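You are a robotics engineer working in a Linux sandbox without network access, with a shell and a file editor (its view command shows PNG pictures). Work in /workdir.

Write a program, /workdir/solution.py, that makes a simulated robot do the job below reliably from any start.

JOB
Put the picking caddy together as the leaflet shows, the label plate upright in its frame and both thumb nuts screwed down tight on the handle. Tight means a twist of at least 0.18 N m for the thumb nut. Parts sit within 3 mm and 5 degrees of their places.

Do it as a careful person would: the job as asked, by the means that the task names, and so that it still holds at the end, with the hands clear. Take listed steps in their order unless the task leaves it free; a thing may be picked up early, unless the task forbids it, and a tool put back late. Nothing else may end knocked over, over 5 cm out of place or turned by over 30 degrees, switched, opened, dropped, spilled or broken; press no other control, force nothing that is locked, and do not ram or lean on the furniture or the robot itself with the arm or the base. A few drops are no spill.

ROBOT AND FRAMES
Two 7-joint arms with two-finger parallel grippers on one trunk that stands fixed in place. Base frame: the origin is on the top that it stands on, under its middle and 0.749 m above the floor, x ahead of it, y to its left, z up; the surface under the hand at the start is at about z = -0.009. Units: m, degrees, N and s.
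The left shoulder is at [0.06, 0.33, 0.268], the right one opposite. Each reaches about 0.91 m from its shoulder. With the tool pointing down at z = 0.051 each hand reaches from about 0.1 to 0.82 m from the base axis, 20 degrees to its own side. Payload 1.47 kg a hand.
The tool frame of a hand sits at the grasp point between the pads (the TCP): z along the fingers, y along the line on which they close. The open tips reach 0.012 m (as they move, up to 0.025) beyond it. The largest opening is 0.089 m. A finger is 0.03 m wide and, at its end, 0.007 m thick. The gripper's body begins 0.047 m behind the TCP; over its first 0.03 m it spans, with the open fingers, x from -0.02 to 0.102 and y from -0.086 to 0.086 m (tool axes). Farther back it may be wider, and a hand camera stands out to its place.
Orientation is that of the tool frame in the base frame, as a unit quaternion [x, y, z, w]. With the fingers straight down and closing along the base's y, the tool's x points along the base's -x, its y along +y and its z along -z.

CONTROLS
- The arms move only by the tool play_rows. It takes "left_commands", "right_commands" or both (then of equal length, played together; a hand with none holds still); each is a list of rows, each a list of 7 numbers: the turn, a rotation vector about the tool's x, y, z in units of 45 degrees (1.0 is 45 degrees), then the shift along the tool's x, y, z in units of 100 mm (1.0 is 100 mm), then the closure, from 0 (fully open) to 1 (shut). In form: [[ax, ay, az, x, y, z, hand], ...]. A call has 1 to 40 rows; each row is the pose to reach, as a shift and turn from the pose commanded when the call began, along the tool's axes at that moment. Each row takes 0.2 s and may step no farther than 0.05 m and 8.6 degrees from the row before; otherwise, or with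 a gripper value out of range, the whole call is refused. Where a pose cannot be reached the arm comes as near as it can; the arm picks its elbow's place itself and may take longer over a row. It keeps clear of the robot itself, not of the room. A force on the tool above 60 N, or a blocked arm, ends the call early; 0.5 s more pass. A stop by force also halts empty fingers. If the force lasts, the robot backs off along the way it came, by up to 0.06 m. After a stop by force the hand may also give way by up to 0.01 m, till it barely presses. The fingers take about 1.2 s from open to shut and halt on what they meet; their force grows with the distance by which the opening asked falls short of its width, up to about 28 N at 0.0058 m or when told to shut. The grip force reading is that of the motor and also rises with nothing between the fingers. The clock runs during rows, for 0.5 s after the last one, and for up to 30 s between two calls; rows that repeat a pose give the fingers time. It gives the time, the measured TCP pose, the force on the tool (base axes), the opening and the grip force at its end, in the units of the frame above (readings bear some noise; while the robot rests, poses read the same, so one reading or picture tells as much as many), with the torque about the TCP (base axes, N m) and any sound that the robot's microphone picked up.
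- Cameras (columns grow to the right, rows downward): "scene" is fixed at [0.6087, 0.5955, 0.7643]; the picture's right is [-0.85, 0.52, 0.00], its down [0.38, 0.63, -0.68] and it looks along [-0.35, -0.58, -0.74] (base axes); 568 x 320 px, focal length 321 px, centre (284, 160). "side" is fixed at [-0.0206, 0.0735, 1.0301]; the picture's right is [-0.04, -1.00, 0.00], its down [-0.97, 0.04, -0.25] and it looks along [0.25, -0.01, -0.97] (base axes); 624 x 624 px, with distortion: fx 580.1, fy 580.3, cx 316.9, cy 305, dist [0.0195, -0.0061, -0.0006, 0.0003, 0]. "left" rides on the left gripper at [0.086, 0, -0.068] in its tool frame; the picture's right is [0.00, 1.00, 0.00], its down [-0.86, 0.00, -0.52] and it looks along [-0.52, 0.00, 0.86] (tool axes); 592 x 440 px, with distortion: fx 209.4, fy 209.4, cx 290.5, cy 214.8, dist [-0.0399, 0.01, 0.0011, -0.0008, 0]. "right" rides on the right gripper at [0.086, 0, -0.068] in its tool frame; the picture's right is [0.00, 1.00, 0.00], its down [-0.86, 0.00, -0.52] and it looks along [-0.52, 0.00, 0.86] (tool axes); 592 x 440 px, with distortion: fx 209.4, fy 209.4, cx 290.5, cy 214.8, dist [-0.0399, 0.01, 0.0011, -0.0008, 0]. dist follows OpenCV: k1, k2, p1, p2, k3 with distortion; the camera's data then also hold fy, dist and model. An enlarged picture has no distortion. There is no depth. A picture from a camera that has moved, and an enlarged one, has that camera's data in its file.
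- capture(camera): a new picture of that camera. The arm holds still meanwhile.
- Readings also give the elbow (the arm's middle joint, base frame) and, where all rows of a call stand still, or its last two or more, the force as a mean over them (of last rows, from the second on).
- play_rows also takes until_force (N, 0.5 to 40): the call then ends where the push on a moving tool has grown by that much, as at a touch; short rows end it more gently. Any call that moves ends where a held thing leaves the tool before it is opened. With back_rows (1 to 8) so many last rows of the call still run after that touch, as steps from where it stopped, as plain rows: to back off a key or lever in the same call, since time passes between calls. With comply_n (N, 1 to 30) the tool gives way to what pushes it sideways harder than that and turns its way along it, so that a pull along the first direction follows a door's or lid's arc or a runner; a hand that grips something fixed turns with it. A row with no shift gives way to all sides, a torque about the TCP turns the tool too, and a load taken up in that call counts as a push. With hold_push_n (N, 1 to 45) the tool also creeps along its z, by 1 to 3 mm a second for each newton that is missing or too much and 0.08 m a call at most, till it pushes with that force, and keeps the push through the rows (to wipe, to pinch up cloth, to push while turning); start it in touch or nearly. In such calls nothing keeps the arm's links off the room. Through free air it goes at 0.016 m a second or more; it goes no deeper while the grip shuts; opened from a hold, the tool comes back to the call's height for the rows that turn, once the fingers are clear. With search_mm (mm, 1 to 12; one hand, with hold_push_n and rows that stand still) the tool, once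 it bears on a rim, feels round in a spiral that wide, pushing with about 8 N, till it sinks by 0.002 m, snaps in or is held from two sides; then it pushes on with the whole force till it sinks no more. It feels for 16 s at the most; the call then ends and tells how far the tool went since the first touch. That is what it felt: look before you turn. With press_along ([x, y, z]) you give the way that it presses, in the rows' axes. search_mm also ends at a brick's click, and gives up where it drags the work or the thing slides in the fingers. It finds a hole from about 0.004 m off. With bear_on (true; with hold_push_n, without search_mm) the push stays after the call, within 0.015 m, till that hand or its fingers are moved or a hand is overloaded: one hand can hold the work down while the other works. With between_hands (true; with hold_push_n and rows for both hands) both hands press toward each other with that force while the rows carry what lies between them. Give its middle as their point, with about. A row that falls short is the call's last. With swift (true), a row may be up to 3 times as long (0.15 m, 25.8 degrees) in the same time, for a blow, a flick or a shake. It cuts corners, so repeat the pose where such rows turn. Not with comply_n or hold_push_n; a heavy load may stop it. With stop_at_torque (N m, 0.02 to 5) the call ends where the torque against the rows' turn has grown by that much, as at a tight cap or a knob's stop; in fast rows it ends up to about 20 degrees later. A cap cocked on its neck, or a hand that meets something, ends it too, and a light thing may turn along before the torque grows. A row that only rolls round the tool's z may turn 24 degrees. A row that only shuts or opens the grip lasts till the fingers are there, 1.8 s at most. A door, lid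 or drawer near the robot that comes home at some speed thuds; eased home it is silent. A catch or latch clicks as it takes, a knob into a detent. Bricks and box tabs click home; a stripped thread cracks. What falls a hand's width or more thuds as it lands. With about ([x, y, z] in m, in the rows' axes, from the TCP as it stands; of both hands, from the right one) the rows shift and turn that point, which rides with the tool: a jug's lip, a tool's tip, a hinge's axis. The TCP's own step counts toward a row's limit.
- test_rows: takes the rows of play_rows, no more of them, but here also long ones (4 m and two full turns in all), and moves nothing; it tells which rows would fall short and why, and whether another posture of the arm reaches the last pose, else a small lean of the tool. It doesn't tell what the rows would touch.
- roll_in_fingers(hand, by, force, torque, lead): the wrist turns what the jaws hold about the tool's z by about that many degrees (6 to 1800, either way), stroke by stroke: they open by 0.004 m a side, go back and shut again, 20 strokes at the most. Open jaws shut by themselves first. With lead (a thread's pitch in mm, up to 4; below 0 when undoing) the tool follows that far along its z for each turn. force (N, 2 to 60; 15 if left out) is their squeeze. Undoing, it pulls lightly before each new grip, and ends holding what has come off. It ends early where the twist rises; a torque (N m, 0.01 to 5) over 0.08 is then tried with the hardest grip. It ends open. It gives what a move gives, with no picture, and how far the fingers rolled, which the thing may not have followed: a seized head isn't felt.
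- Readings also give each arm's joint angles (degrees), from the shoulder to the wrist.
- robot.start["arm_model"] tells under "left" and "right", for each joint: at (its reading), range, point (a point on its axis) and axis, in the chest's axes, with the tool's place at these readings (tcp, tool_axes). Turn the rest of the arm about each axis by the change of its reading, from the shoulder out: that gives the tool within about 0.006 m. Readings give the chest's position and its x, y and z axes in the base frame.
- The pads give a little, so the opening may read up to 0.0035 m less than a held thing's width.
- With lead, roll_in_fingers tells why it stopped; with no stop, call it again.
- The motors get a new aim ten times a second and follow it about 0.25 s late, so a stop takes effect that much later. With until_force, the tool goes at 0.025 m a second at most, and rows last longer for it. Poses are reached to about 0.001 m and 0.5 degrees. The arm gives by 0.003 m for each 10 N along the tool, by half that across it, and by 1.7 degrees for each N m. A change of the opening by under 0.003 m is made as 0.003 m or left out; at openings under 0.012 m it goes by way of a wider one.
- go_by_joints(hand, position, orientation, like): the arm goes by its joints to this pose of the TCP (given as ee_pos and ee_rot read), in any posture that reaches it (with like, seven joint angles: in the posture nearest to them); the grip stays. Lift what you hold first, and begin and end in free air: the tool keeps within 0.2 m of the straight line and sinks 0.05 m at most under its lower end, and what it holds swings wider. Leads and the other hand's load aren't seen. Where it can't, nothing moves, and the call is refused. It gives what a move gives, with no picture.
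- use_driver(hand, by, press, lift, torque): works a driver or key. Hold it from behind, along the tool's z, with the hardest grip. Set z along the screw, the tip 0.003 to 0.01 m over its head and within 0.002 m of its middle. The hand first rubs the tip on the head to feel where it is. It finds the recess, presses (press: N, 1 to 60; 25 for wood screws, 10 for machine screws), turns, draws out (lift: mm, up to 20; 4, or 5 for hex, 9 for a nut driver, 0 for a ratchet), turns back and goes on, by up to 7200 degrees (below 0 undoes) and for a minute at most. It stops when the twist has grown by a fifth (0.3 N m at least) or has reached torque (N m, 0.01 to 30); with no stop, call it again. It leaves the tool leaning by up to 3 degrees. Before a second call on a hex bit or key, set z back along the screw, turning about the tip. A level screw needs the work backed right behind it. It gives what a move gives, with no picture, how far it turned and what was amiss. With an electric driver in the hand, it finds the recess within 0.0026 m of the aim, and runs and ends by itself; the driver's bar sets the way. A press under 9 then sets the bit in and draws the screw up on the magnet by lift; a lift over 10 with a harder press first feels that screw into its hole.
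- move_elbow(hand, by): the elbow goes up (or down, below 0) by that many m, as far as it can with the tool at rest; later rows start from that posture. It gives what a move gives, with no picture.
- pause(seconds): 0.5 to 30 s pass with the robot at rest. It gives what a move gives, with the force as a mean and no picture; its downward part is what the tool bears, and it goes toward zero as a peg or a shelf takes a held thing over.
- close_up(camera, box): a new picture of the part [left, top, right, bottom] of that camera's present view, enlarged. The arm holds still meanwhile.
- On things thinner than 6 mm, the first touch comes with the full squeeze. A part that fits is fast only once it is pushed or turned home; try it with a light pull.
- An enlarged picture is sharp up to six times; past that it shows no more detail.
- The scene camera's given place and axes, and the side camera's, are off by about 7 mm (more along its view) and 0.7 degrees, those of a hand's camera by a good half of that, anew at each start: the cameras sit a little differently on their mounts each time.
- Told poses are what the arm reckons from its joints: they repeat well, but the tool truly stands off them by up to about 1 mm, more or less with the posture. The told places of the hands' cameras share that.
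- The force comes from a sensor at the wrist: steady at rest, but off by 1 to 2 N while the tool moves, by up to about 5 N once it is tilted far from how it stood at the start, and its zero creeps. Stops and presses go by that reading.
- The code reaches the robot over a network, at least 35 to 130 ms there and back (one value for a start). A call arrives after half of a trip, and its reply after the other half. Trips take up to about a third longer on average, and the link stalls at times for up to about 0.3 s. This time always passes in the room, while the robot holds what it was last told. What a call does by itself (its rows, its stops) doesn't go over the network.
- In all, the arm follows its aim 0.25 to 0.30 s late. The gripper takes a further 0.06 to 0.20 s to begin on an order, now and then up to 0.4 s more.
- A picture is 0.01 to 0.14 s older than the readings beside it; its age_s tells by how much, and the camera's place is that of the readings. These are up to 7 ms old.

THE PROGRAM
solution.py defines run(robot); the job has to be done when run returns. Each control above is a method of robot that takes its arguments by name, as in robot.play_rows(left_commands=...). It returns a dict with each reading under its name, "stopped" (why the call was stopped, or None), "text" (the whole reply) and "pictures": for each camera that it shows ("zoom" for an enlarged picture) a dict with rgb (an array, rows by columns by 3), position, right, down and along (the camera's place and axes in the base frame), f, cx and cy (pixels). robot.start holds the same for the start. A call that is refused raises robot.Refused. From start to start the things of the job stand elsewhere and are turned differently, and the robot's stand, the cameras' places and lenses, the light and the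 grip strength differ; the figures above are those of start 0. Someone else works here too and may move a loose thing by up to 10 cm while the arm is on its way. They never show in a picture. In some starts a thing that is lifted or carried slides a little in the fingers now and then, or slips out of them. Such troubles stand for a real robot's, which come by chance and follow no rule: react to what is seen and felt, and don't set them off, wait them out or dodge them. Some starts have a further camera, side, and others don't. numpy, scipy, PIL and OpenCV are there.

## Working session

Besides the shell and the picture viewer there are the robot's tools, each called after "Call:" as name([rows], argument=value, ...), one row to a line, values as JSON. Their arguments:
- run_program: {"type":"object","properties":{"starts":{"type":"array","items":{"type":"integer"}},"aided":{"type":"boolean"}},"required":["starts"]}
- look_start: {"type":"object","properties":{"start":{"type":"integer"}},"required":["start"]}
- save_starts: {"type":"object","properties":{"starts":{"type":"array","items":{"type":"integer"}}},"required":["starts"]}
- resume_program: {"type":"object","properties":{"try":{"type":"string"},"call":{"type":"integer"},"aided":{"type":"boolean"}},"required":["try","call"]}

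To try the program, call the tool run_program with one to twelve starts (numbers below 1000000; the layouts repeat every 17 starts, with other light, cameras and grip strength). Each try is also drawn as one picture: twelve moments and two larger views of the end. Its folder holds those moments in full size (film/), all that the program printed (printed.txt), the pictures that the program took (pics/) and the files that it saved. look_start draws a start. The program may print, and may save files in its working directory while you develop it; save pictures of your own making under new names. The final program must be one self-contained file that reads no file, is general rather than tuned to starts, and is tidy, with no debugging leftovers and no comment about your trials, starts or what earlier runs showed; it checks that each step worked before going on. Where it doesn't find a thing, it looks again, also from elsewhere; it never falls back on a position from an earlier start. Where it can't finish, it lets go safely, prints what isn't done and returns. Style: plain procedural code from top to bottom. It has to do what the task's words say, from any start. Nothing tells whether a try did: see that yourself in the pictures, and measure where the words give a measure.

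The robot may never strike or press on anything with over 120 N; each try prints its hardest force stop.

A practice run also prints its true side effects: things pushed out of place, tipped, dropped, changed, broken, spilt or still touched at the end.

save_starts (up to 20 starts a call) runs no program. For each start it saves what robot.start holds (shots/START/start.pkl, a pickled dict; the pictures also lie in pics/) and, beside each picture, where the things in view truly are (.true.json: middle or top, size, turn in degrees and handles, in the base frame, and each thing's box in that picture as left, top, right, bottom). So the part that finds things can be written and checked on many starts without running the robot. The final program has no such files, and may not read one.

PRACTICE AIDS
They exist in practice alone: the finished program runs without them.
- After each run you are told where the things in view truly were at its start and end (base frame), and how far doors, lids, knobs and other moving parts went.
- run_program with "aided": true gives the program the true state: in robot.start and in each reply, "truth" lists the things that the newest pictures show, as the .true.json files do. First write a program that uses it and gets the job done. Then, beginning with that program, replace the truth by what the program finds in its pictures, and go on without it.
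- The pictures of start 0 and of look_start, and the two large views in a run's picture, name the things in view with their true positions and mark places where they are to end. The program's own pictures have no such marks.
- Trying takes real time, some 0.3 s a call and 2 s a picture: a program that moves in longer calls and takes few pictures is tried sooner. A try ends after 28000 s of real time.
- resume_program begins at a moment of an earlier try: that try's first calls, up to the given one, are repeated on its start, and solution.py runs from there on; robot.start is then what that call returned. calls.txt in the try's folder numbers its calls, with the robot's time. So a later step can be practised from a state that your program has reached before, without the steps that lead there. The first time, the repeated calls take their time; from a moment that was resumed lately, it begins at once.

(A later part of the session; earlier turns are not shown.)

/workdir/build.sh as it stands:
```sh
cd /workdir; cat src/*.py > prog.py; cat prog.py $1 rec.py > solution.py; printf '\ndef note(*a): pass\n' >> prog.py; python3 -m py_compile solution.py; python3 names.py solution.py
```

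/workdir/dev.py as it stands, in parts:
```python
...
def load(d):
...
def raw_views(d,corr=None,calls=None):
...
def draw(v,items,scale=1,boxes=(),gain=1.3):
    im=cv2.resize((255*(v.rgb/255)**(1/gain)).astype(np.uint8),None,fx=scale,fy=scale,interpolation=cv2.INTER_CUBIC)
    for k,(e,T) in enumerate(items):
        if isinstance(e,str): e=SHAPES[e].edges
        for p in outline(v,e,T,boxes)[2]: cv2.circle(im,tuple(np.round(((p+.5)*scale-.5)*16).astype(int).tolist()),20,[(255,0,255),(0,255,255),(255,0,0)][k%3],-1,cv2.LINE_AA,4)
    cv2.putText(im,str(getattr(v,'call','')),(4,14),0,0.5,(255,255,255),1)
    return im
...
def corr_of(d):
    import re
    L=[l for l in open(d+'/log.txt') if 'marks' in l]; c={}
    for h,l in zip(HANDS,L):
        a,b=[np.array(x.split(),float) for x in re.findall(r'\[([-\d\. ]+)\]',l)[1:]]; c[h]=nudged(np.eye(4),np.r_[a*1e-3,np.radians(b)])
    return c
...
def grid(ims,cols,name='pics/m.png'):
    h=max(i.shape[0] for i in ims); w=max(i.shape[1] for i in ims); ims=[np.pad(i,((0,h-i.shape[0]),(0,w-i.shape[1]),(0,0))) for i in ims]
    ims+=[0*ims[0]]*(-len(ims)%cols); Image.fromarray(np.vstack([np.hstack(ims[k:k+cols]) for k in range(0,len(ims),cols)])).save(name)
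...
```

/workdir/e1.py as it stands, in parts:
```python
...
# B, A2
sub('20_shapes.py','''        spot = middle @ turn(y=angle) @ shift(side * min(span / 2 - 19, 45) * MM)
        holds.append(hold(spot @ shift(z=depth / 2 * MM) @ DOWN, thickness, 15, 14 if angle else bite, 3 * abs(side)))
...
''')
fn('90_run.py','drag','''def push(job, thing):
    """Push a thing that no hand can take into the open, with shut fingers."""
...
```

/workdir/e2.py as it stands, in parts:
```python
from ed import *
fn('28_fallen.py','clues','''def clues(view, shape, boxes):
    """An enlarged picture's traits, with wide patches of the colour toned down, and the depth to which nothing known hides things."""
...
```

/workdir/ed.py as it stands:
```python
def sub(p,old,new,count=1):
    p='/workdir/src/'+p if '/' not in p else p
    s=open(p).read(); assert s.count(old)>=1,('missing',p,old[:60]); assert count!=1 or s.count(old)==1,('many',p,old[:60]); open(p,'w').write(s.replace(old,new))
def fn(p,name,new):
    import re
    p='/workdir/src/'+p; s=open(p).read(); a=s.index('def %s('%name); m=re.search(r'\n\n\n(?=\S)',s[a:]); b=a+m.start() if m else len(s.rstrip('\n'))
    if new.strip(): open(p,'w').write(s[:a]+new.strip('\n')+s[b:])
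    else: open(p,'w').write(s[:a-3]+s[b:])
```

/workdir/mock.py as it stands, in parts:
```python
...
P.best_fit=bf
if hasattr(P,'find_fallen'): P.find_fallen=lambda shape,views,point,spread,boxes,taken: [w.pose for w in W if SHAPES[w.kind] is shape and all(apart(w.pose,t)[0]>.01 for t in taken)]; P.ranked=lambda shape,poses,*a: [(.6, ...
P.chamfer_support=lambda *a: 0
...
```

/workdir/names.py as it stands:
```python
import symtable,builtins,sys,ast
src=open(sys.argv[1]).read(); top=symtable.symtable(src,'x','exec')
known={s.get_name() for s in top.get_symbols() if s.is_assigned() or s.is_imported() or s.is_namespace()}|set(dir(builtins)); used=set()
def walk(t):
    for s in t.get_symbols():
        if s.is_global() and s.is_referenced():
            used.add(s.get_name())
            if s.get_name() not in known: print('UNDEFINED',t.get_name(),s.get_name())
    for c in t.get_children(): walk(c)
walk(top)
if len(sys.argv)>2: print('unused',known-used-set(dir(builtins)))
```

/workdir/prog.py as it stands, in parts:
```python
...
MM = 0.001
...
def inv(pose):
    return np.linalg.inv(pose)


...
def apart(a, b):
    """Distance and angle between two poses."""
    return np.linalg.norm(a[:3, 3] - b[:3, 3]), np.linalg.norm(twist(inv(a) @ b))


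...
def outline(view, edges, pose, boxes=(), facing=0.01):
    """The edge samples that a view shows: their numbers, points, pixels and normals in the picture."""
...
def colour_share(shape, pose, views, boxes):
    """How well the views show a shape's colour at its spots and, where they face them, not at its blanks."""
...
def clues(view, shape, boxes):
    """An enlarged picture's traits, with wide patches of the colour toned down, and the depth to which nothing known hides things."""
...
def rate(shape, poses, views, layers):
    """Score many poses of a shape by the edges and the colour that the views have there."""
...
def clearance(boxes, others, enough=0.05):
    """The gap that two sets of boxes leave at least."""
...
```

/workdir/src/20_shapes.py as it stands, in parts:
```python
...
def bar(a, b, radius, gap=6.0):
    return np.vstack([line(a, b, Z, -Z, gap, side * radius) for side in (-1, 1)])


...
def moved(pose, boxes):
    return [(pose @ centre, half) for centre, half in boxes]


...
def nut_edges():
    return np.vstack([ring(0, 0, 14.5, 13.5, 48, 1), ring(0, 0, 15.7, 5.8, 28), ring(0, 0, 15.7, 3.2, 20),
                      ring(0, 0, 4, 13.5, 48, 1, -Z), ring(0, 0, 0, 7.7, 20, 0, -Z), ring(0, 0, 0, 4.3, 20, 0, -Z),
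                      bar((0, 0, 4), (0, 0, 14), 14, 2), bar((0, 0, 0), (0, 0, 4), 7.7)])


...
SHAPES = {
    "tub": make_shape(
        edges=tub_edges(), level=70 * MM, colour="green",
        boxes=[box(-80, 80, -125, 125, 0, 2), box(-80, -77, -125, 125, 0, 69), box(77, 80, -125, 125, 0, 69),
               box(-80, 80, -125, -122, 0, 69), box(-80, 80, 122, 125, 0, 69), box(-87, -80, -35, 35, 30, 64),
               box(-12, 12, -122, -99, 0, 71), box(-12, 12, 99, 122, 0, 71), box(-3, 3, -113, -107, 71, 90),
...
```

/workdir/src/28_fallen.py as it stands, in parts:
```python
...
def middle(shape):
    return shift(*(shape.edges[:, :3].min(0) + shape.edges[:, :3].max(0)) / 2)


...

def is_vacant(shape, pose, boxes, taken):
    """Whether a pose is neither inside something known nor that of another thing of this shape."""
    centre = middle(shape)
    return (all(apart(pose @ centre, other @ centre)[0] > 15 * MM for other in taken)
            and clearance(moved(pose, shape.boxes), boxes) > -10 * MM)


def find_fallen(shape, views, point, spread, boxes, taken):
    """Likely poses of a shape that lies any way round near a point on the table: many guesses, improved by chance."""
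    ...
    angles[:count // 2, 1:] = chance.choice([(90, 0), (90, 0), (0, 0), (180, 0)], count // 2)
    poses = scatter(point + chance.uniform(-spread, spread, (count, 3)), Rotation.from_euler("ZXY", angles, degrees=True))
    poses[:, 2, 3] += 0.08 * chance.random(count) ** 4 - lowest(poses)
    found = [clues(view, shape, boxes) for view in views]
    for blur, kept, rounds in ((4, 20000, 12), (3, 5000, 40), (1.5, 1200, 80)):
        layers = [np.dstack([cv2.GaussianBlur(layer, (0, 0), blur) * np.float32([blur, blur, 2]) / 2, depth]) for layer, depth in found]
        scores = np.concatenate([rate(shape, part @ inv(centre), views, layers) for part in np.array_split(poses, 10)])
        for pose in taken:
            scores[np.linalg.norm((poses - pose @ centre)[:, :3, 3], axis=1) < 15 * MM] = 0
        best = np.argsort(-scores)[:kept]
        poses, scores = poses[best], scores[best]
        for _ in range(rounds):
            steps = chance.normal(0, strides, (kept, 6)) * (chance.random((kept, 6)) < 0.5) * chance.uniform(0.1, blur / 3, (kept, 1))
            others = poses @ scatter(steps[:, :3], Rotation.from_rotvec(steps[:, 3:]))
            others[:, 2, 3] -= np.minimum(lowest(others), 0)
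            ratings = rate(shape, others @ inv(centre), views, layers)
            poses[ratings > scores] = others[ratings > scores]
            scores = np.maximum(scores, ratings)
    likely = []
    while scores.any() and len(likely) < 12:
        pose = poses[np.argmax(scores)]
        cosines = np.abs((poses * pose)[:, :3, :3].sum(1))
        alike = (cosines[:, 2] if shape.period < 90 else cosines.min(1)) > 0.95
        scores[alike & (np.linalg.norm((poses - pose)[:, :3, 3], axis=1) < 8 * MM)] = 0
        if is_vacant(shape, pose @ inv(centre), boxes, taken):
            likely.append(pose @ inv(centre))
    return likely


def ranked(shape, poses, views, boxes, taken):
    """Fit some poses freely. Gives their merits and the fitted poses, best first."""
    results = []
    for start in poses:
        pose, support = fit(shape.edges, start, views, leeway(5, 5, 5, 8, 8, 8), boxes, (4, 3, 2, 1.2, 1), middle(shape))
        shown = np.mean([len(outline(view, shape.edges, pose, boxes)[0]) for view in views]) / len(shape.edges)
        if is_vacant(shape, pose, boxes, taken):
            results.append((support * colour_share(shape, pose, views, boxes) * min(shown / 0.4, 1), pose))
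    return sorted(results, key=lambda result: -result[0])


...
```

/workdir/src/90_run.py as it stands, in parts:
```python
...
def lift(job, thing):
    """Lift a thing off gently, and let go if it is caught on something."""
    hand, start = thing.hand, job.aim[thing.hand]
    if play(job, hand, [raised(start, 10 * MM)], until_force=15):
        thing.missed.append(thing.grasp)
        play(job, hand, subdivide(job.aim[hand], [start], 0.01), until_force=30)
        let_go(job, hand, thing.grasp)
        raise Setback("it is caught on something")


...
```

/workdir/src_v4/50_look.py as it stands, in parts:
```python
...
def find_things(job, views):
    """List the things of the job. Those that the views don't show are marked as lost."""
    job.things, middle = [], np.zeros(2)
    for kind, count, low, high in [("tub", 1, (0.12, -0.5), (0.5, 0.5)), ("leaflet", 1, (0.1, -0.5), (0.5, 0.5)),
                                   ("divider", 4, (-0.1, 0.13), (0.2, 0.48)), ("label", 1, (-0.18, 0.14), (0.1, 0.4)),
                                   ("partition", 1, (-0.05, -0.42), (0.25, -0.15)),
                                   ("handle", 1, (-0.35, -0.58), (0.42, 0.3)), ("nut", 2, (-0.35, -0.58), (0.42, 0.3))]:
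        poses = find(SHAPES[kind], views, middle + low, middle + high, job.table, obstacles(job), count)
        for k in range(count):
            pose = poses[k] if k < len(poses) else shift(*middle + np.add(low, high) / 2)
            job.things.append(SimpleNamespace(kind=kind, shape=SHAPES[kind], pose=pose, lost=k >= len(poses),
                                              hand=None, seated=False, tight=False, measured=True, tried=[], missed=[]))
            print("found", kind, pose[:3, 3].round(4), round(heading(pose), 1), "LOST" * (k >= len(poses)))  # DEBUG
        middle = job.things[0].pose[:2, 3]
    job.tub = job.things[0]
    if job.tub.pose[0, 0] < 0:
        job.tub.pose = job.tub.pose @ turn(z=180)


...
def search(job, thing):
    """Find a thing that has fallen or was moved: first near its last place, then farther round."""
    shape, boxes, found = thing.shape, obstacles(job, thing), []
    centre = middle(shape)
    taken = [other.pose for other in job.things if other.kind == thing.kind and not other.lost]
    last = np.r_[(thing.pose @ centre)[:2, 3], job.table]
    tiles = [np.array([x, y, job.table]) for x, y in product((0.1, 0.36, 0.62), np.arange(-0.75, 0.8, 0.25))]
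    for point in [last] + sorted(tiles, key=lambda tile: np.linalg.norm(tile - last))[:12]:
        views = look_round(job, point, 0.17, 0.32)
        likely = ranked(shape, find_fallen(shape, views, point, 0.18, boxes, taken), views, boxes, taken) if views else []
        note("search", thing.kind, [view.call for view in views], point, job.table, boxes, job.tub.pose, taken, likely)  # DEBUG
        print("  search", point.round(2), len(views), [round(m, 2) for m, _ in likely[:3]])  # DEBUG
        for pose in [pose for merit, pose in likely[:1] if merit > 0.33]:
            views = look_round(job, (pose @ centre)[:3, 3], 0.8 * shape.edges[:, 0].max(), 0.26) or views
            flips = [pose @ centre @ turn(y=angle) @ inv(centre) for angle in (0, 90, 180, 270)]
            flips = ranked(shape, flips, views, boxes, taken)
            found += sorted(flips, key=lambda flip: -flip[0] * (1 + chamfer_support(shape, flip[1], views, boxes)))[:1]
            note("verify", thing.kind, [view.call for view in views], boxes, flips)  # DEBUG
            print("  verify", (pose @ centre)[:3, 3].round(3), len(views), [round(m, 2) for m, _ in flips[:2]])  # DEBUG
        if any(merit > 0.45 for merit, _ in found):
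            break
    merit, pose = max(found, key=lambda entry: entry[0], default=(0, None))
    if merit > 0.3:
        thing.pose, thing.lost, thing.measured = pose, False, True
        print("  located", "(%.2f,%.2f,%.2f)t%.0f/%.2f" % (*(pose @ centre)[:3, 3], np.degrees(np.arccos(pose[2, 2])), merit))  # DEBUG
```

View /workdir/pics/m.png

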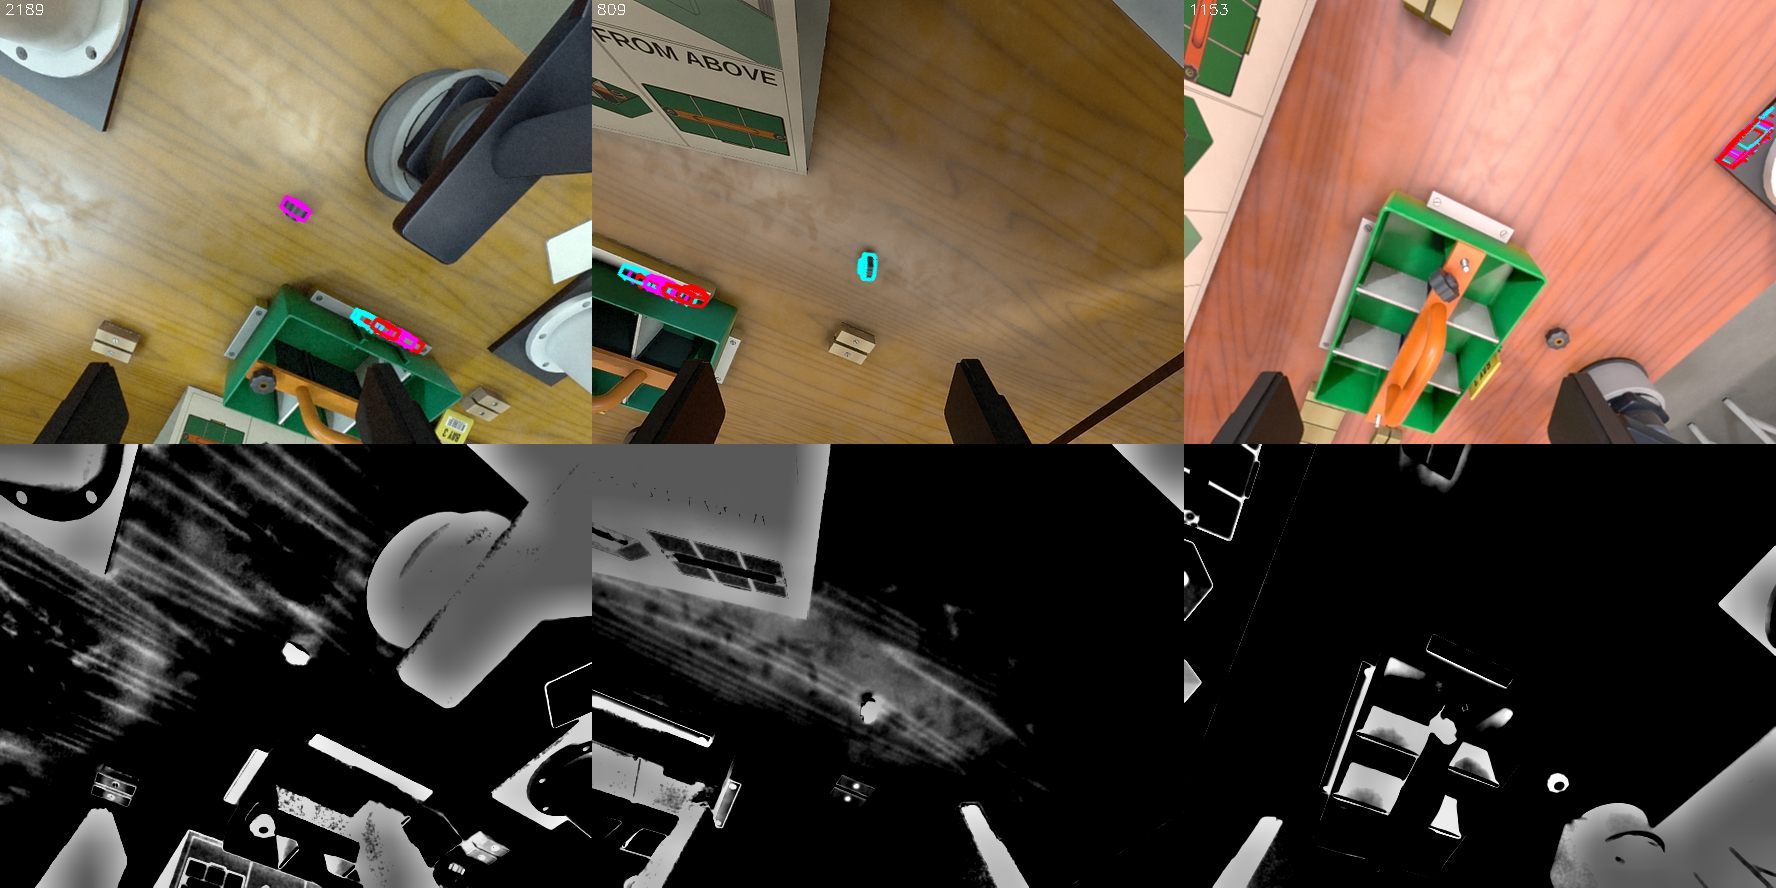

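```bash
cd /workdir && cat > e3.py <<'EOF'
from ed import *
fn('28_fallen.py','is_vacant','''def is_vacant(shape, pose, boxes, taken):
    """Whether a pose rests on something known without being inside it, and is not that of another thing of this shape."""
    centre = middle(shape)
    return (all(apart(pose @ centre, other @ centre)[0] > 15 * MM for other in taken)
            and abs(clearance(moved(pose, shape.boxes), boxes)) < 10 * MM)
''')
sub('28_fallen.py','''        scores[alike & (np.linalg.norm((poses - pose)[:, :3, 3], axis=1) < 8 * MM)] = 0
        if is_vacant(shape, pose @ inv(centre), boxes, taken):
            likely.append(pose @ inv(centre))
    return likely
''','''        scores[alike & (np.linalg.norm((poses - pose)[:, :3, 3], axis=1) < 8 * MM)] = 0
        if sum(apart(pose, other)[0] < 0.06 for other in likely) < 5 and is_vacant(shape, pose @ inv(centre), boxes, taken):
            likely.append(pose)
    return [pose @ inv(centre) for pose in likely]
''')
sub('28_fallen.py','len(likely) < 12','len(likely) < 20')
sub('20_shapes.py','bar((0, 0, 4), (0, 0, 14), 14, 2), bar((0, 0, 0), (0, 0, 4), 7.7)','bar((0, 0, 4), (0, 0, 14), 14, 0.7), bar((0, 0, 0), (0, 0, 4), 7.7, 0.7)')
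EOF
python3 e3.py; cat > t28.py <<'EOF'
from t21 import *
kinds=sys.argv[2:]; part=int(sys.argv[1])
for i,c in enumerate([c for c in pickle.load(open('pos.pkl','rb')) if c.kind in kinds or not kinds]):
    if i%2!=part: continue
    sh=SHAPES[c.kind]; V=raw_views(c.d,corr_of(c.d),c.C); t0=time.time()
    err=lambda q: min(np.linalg.norm((q@middle(sh))[:3,3]-t['centre'])*1e3 for t in c.tr)
    R=ranked(sh,find_fallen(sh,V,c.point,0.18,c.boxes,c.taken),V,c.boxes,c.taken)
    g=max([m for m,p in R if err(p)<8]+[0]); b=max([(m,(p@middle(sh))[:3,3].round(2).tolist()) for m,p in R if err(p)>=8]+[(0,[])])
    if kinds or g<.45 or b[0]>.7*g: print(c.d[5:],c.call,c.kind,[t['tilt'] for t in c.tr],'%.2f vs %.2f'%(g,b[0]),b[1],'%.0fs'%(time.time()-t0),flush=True)
EOF
export OMP_NUM_THREADS=1; sh build.sh; python3 t28.py 0 nut > o0.txt & sleep 3; python3 t28.py 1 nut > o1.txt; wait; cat o0.txt o1.txt
```

```text
017_start0 1214 nut [0] 0.66 vs 0.35 [0.13, -0.38, 0.0] 6s
017_start10 2302 nut [180] 0.64 vs 0.34 [0.13, -0.28, 0.0] 6s
017_start18 2145 nut [0] 0.68 vs 0.33 [0.17, 0.14, 0.04] 6s
017_start2 1316 nut [180] 0.60 vs 0.30 [0.38, 0.24, 0.08] 6s
017_start2 1589 nut [180] 0.63 vs 0.36 [0.42, -0.42, 0.01] 6s
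017_start9 920 nut [0] 0.61 vs 0.42 [0.02, -0.27, 0.01] 5s
019_start0 818 nut [90] 0.53 vs 0.35 [0.33, 0.05, 0.06] 6s
019_start16 1153 nut [90] 0.47 vs 0.23 [0.14, -0.28, 0.01] 6s
019_start18 1325 nut [90] 0.53 vs 0.32 [0.18, 0.07, 0.02] 6s
019_start9 1140 nut [180] 0.63 vs 0.35 [0.38, -0.04, 0.03] 6s
017_start0 1443 nut [0] 0.69 vs 0.33 [0.13, -0.37, 0.0] 6s
017_start18 2057 nut [0] 0.68 vs 0.32 [0.23, 0.12, 0.06] 6s
017_start18 2192 nut [90] 0.57 vs 0.36 [0.18, 0.1, 0.02] 6s
017_start2 1514 nut [180, 180] 0.65 vs 0.25 [0.66, 0.14, 0.0] 6s
017_start9 639 nut [0] 0.58 vs 0.29 [0.31, -0.14, 0.07] 6s
019_start0 713 nut [0] 0.71 vs 0.33 [0.13, -0.28, 0.0] 6s
019_start10 988 nut [0] 0.61 vs 0.30 [0.32, -0.07, 0.06] 6s
019_start16 1923 nut [0, 90] 0.63 vs 0.28 [0.26, -0.02, 0.04] 6s
019_start9 1059 nut [0] 0.61 vs 0.29 [0.14, -0.29, 0.01] 6s
019_start9 1551 nut [0] 0.58 vs 0.40 [0.27, -0.03, 0.02] 6s
```

```bash
cd /workdir && python3 -c "
from ed import *
sub('28_fallen.py','boxes)) < 10 * MM)','boxes)) < 13 * MM)')"; export OMP_NUM_THREADS=1; sh build.sh; python3 t28.py 0 > o0.txt & sleep 3; python3 t28.py 1 > o1.txt; wait; cat o0.txt o1.txt
```

```text
017_start10 96 partition [0] 0.60 vs 0.60 [0.5, -0.09, 0.0] 6s
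017_start15 105 partition [22] 0.62 vs 0.44 [0.29, 0.16, 0.06] 7s
017_start15 307 divider [0, 1] 0.65 vs 0.48 [0.45, 0.32, 0.04] 7s
017_start16 96 partition [0] 0.69 vs 0.53 [0.54, -0.1, 0.01] 6s
017_start16 340 divider [90] 0.59 vs 0.59 [0.57, 0.19, -0.0] 6s
017_start16 655 label [90] 0.34 vs 0.42 [0.32, 0.36, 0.01] 6s
017_start8 162 divider [0, 1] 0.73 vs 0.60 [0.44, 0.3, 0.0] 7s
017_start8 637 divider [88] 0.84 vs 0.63 [0.44, 0.3, 0.01] 7s
019_start10 97 partition [106] 0.75 vs 0.58 [0.5, -0.09, 0.0] 7s
019_start10 168 partition [104] 0.66 vs 0.60 [0.57, -0.15, -0.0] 7s
019_start16 98 partition [32] 0.55 vs 0.54 [0.54, -0.1, 0.0] 7s
017_start10 177 divider [90] 0.77 vs 0.60 [0.5, 0.19, 0.01] 7s
017_start16 237 divider [90, 90] 0.52 vs 0.43 [0.57, 0.18, 0.0] 7s
017_start18 191 divider [90] 0.62 vs 0.44 [0.32, 0.33, 0.01] 7s
017_start18 1926 handle [95] 0.68 vs 0.53 [0.23, -0.19, 0.0] 6s
017_start2 1142 label [1] 0.00 vs 0.33 [0.04, 0.68, 0.01] 7s
017_start8 384 divider [13] 0.00 vs 0.52 [0.44, 0.29, 0.0] 7s
019_start0 597 handle [95] 0.62 vs 0.53 [0.15, -0.12, 0.0] 7s
019_start10 132 partition [106] 0.73 vs 0.61 [0.57, -0.16, -0.01] 7s
019_start16 160 partition [32] 0.71 vs 0.50 [0.4, -0.22, 0.04] 7s
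019_start16 1007 label [0] 0.58 vs 0.47 [0.33, 0.3, 0.01] 7s
019_start18 210 divider [59] 0.70 vs 0.51 [0.32, 0.32, 0.01] 7s
019_start18 786 divider [0] 0.69 vs 0.55 [0.34, 0.4, 0.03] 6s
```

```bash
cd /workdir && cat > t27.py <<'EOF'
from t21 import *
ims=[]
for c in pickle.load(open('pos.pkl','rb')):
    if (c.d[5:],c.call) not in [('017_start10',96),('017_start16',340),('017_start8',384),('017_start2',1142),('019_start10',168),('017_start16',655)]: continue
    sh=SHAPES[c.kind]; V=raw_views(c.d,corr_of(c.d),c.C)
    err=lambda q: min(np.linalg.norm((q@middle(sh))[:3,3]-t['centre'])*1e3 for t in c.tr)
    R=ranked(sh,find_fallen(sh,V,c.point,0.18,c.boxes,c.taken),V,c.boxes,c.taken)
    L=[p for m,p in R if err(p)>=8][:1]+[p for m,p in R if err(p)<8][:1]; print(c.call,[round(clearance(moved(p,sh.boxes),c.boxes)*1e3) for p in L],[t['centre'] for t in c.tr])
    v=max(V,key=lambda v:sum(len(outline(v,sh.edges,p,c.boxes)[0]) for p in L))
    ims+=[draw(v,[(c.kind,p) for p in L],1,c.boxes,1.3)]
grid(ims,3)
EOF
OMP_NUM_THREADS=1 python3 t27.py
```

```text
96 [-10, 1] [[0.404, -0.272, 0.029]]
340 [-8, 2] [[0.46, 0.337, 0.031]]
655 [-6, 1] [[0.157, 0.289, -0.004]]
1142 [-4] [[0.313, 0.549, 0.021]]
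384 [-9] [[0.329, 0.404, 0.051]]
168 [-10, -3] [[0.457, -0.287, 0.005]]
```

View /workdir/pics/m.png

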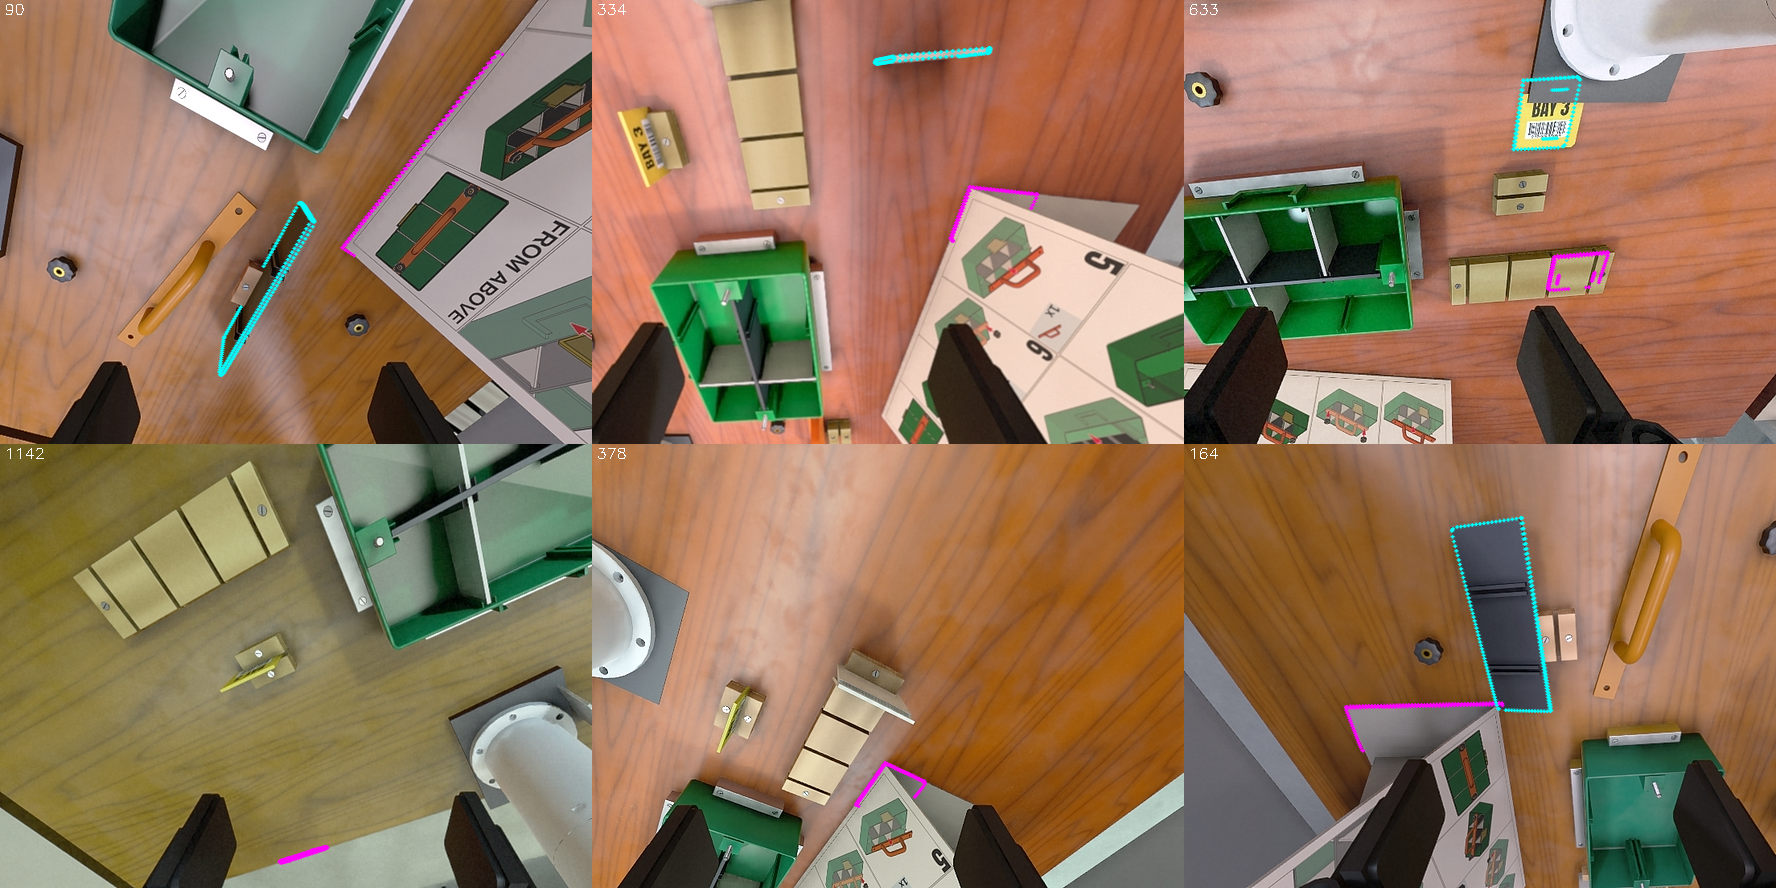

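```bash
cd /workdir && cat > t29.py <<'EOF'
from t21 import *
old={(c.d,c.call):c for c in pickle.load(open('f0.pkl','rb'))+pickle.load(open('f1.pkl','rb'))}
for c in pickle.load(open('pos.pkl','rb')):
    if (c.d[5:],c.call) not in [('017_start8',384),('017_start2',1142)]: continue
    sh=SHAPES[c.kind]; V=raw_views(c.d,corr_of(c.d),c.C); o=old.get((c.d,c.call)) or old[c.d,256]
    r=min(o.R,key=lambda r:r.err); q=r.pose; print(c.call,r.err,r.rate,r.sup,r.share,r.gap,[round(apart(q@middle(sh),p@middle(sh))[0]*1e3) for p in c.taken],is_vacant(sh,q,c.boxes,c.taken))
    found=[clues(v,sh,c.boxes) for v in V]; L=find_fallen(sh,V,c.point,0.18,c.boxes,c.taken)
    for blur in (4,3,1.5):
        layers = [np.dstack([cv2.GaussianBlur(layer, (0, 0), blur) * np.float32([blur, blur, 2]) / 2, depth]) for layer, depth in found]
        print(rate(sh,np.array([q]+L),V,layers).round(2))
    print([round(apart(p@middle(sh),q@middle(sh))[0]*1e3) for p in L])
EOF
OMP_NUM_THREADS=1 python3 t29.py
```

```text
1142 2.0561577853925903 0.35386744 0.5325939053090303 0.90422726 -0.0048601370983502815 [] True
[0.3  0.39 0.37 0.38 0.37 0.34 0.36 0.36 0.34 0.33 0.35 0.37 0.37 0.32 0.34 0.26 0.31 0.34 0.33 0.25 0.33]
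[0.27 0.37 0.35 0.35 0.34 0.31 0.33 0.32 0.3  0.3  0.31 0.32 0.32 0.29 0.3  0.25 0.29 0.3  0.3  0.24 0.3 ]
[0.2  0.27 0.25 0.25 0.24 0.23 0.23 0.22 0.22 0.22 0.22 0.22 0.22 0.22 0.22 0.22 0.21 0.21 0.21 0.21 0.21]
[120, 113, 122, 128, 113, 109, 266, 286, 197, 263, 253, 251, 263, 248, 291, 255, 254, 257, 297, 269]
384 1.3676879919437783 0.41438708 0.7740557156112526 0.98571426 -0.003763103632904191 [15, 385, 398] False
[0.51 0.46 0.43 0.43 0.42 0.44 0.41 0.43 0.41 0.4  0.39 0.43 0.41 0.46 0.38 0.36 0.43 0.39 0.42 0.4  0.42]
[0.5  0.43 0.4  0.4  0.39 0.4  0.38 0.39 0.38 0.37 0.37 0.38 0.37 0.4  0.36 0.33 0.37 0.36 0.37 0.36 0.37]
[0.42 0.33 0.31 0.3  0.3  0.29 0.29 0.28 0.28 0.28 0.27 0.27 0.27 0.27 0.27 0.26 0.26 0.26 0.26 0.26 0.26]
[149, 16, 24, 137, 152, 163, 164, 117, 154, 40, 220, 173, 17, 88, 133, 202, 32, 201, 109, 208]
```

```bash
cd /workdir && cat > e4.py <<'EOF'
from ed import *
fn('28_fallen.py','is_vacant','''def plausibility(shape, pose, boxes, taken):
    """From 1 for a pose that rests on something known to 0 for one that floats, is sunk in, or is taken by a like thing."""
    centre = middle(shape)
    if any(apart(pose @ centre, other @ centre)[0] < 10 * MM for other in taken):
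        return 0
    return np.clip(1.25 - abs(clearance(moved(pose, shape.boxes), boxes)) / (16 * MM), 0, 1)
''')
sub('28_fallen.py','is_vacant(shape, pose @ inv(centre), boxes, taken):','plausibility(shape, pose @ inv(centre), boxes, taken) > 0.4:')
sub('28_fallen.py','axis=1) < 15 * MM] = 0','axis=1) < 10 * MM] = 0')
sub('28_fallen.py','''        if is_vacant(shape, pose, boxes, taken):
            results.append((support * colour_share(shape, pose, views, boxes) * min(shown / 0.4, 1), pose))
''','''        merit = support * colour_share(shape, pose, views, boxes) * min(shown / 0.4, 1)
        results.append((merit * plausibility(shape, pose, boxes, taken), pose))
''')
sub('50_look.py','''        likely = ranked(shape, find_fallen(shape, views, point, 0.18, boxes, taken), views, boxes, taken) if views else []
''','''        guesses = [thing.rested] + find_fallen(shape, views, point, 0.18, boxes, taken) if views else []
        likely = ranked(shape, guesses, views, boxes, taken)
''')
sub('50_look.py','''pose=pose, lost=k >= len(poses),
''','''pose=pose, rested=pose, lost=k >= len(poses),
''')
sub('90_run.py','''    hand, start = thing.hand, job.aim[thing.hand]
''','''    hand, start, thing.rested = thing.hand, job.aim[thing.hand], thing.pose
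''')
EOF
python3 e4.py; export OMP_NUM_THREADS=1; sh build.sh; python3 t28.py 0 > o0.txt & sleep 3; python3 t28.py 1 > o1.txt; wait; cat o0.txt o1.txt; python3 mock.py 5 nut divider | tail -2
```

```text
017_start10 96 partition [0] 0.60 vs 0.44 [0.39, -0.27, 0.03] 6s
017_start15 105 partition [22] 0.62 vs 0.44 [0.29, 0.16, 0.06] 6s
017_start15 307 divider [0, 1] 0.65 vs 0.46 [0.45, 0.32, 0.03] 6s
017_start16 340 divider [90] 0.58 vs 0.44 [0.57, 0.19, -0.0] 6s
017_start16 655 label [90] 0.34 vs 0.36 [0.32, 0.36, 0.01] 5s
017_start8 637 divider [88] 0.84 vs 0.61 [0.11, 0.3, 0.0] 6s
019_start16 98 partition [32] 0.55 vs 0.44 [0.4, -0.22, 0.04] 6s
017_start18 1926 handle [95] 0.68 vs 0.53 [0.23, -0.19, 0.0] 6s
017_start2 1142 label [1] 0.00 vs 0.32 [0.04, 0.68, 0.01] 7s
019_start0 597 handle [95] 0.62 vs 0.53 [0.15, -0.12, 0.0] 6s
FAILED divider
calls 563 pics 165 rows 2833 cpu 29
```

```bash
cd /workdir && export OMP_NUM_THREADS=1; python3 mock.py 5 nut divider | grep -v "found\|refit" | cut -c1-170 | head -40
```

```text
table -0.0043 [0.3 0.3 0.3 0.3 0.3 0.3 0.3 0.3 0.3 0.3 0.3]
 plan partition right seat0.0 [  0.37  22.71   0.07 250.29  -0.    -0.  ] [  0.47  60.9    0.07 212.1   -0.    -0.  ] 1 0.004 [ 0.  0. 67.]
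  gripped 0.004 [0.0, 0.0, 0.0] [-0.  0.  0.]
  down [ 0.  -0.  -1.2] [0.0, 0.0, 0.0] [0.0, 0.0, 0.0]
DONE partition
 plan divider left seat0.3 [  0.29  -9.66   0.07 192.66   0.    -0.  ] [  0.39 -46.37   0.07 229.37   0.    -0.  ] 1 0.003 [ 0.  0. 64.]
  gripped 0.003 [0.0, 0.0, 0.0] [ 0.  0. -0.]
   play the held thing left the tool 201.0 8.1 [0.0, 0.0, 0.0] 0 []
SETBACK divider it slipped out of the fingers
  search [ 0.41  0.23 -0.  ] 4 [0.6, 0.6]
  verify [0.342 0.282 0.033] 4 [0.6, 0.6]
  located (0.34,0.28,0.03)t0/0.60
 plan divider left seat0.8 [  0.29  -9.66   0.07 192.66   0.    -0.  ] [  0.39 -46.37   0.07  49.37  -0.     0.  ] 1 0.003 [ 0.  0. 64.]
SETBACK divider it is not where it was
  search [ 0.34  0.28 -0.  ] 4 [0.6, 0.6]
  verify [0.342 0.282 0.033] 4 [0.6, 0.6]
  located (0.34,0.28,0.03)t0/0.60
 plan divider left seat1.0 [  0.29  -9.62   0.07 192.62  -0.42   7.99] [  0.4  -46.27   0.07 229.27  -0.42   7.99] 1 0.003 [ 0.  0. 64.]
SETBACK divider it is not where it was
  search [ 0.34  0.28 -0.  ] 4 [0.6, 0.6]
  verify [0.342 0.282 0.033] 4 [0.6, 0.6]
  located (0.34,0.28,0.03)t0/0.60
 plan divider left seat1.0 [  0.29  -9.66   0.07 192.66   0.    -0.  ] [  0.39 -46.37   0.07 229.37   0.    -0.  ] 1 0.003 [ 0.  0. 64.]
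SETBACK divider it is not where it was
  search [ 0.34  0.28 -0.  ] 4 [0.6, 0.6]
  verify [0.342 0.282 0.033] 4 [0.6, 0.6]
  located (0.34,0.28,0.03)t0/0.60
 plan divider left seat1.1 [  0.29  -9.7    0.07 192.7    0.42  -7.99] [  0.39 -46.47   0.07 229.47   0.42  -7.99] 1 0.003 [ 0.  0. 64.]
SETBACK divider it is not where it was
  search [ 0.34  0.28 -0.  ] 4 [0.6, 0.6]
  verify [0.342 0.282 0.033] 4 [0.6, 0.6]
  located (0.34,0.28,0.03)t0/0.60
 plan divider left seat1.7 [  0.29  -9.62   0.07 192.62  -0.42   7.99] [  0.39 -46.47   0.07  49.47   0.42  -7.99] 1 0.003 [ 0.  0. 64.]
SETBACK divider it is not where it was
  search [ 0.34  0.28 -0.  ] 4 [0.6, 0.6]
  verify [0.342 0.282 0.033] 4 [0.6, 0.6]
  located (0.34,0.28,0.03)t0/0.60
 plan divider left seat1.8 [  0.29  -9.66   0.07 192.66   0.    -0.  ] [  0.39 -46.37   0.07  49.37  -0.     0.  ] 1 0.003 [ 0.  0. 64.]
SETBACK divider it is not where it was
  search [ 0.34  0.28 -0.  ] 4 [0.6, 0.6]
```

```bash
cd /workdir && export OMP_NUM_THREADS=1; sed -i 's/P.ranked=lambda shape,poses,\*a: \[(.6,p) for p in poses\]/P.ranked=lambda shape,poses,*a: [(.6,p) for p in poses if any(np.allclose(p,w.pose,atol=1e-3) for w in W)]/' mock.py; python3 mock.py 5 nut divider | tail -2; sh build.sh
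```

```text
ALL DONE
calls 447 pics 149 rows 2353 cpu 27
```

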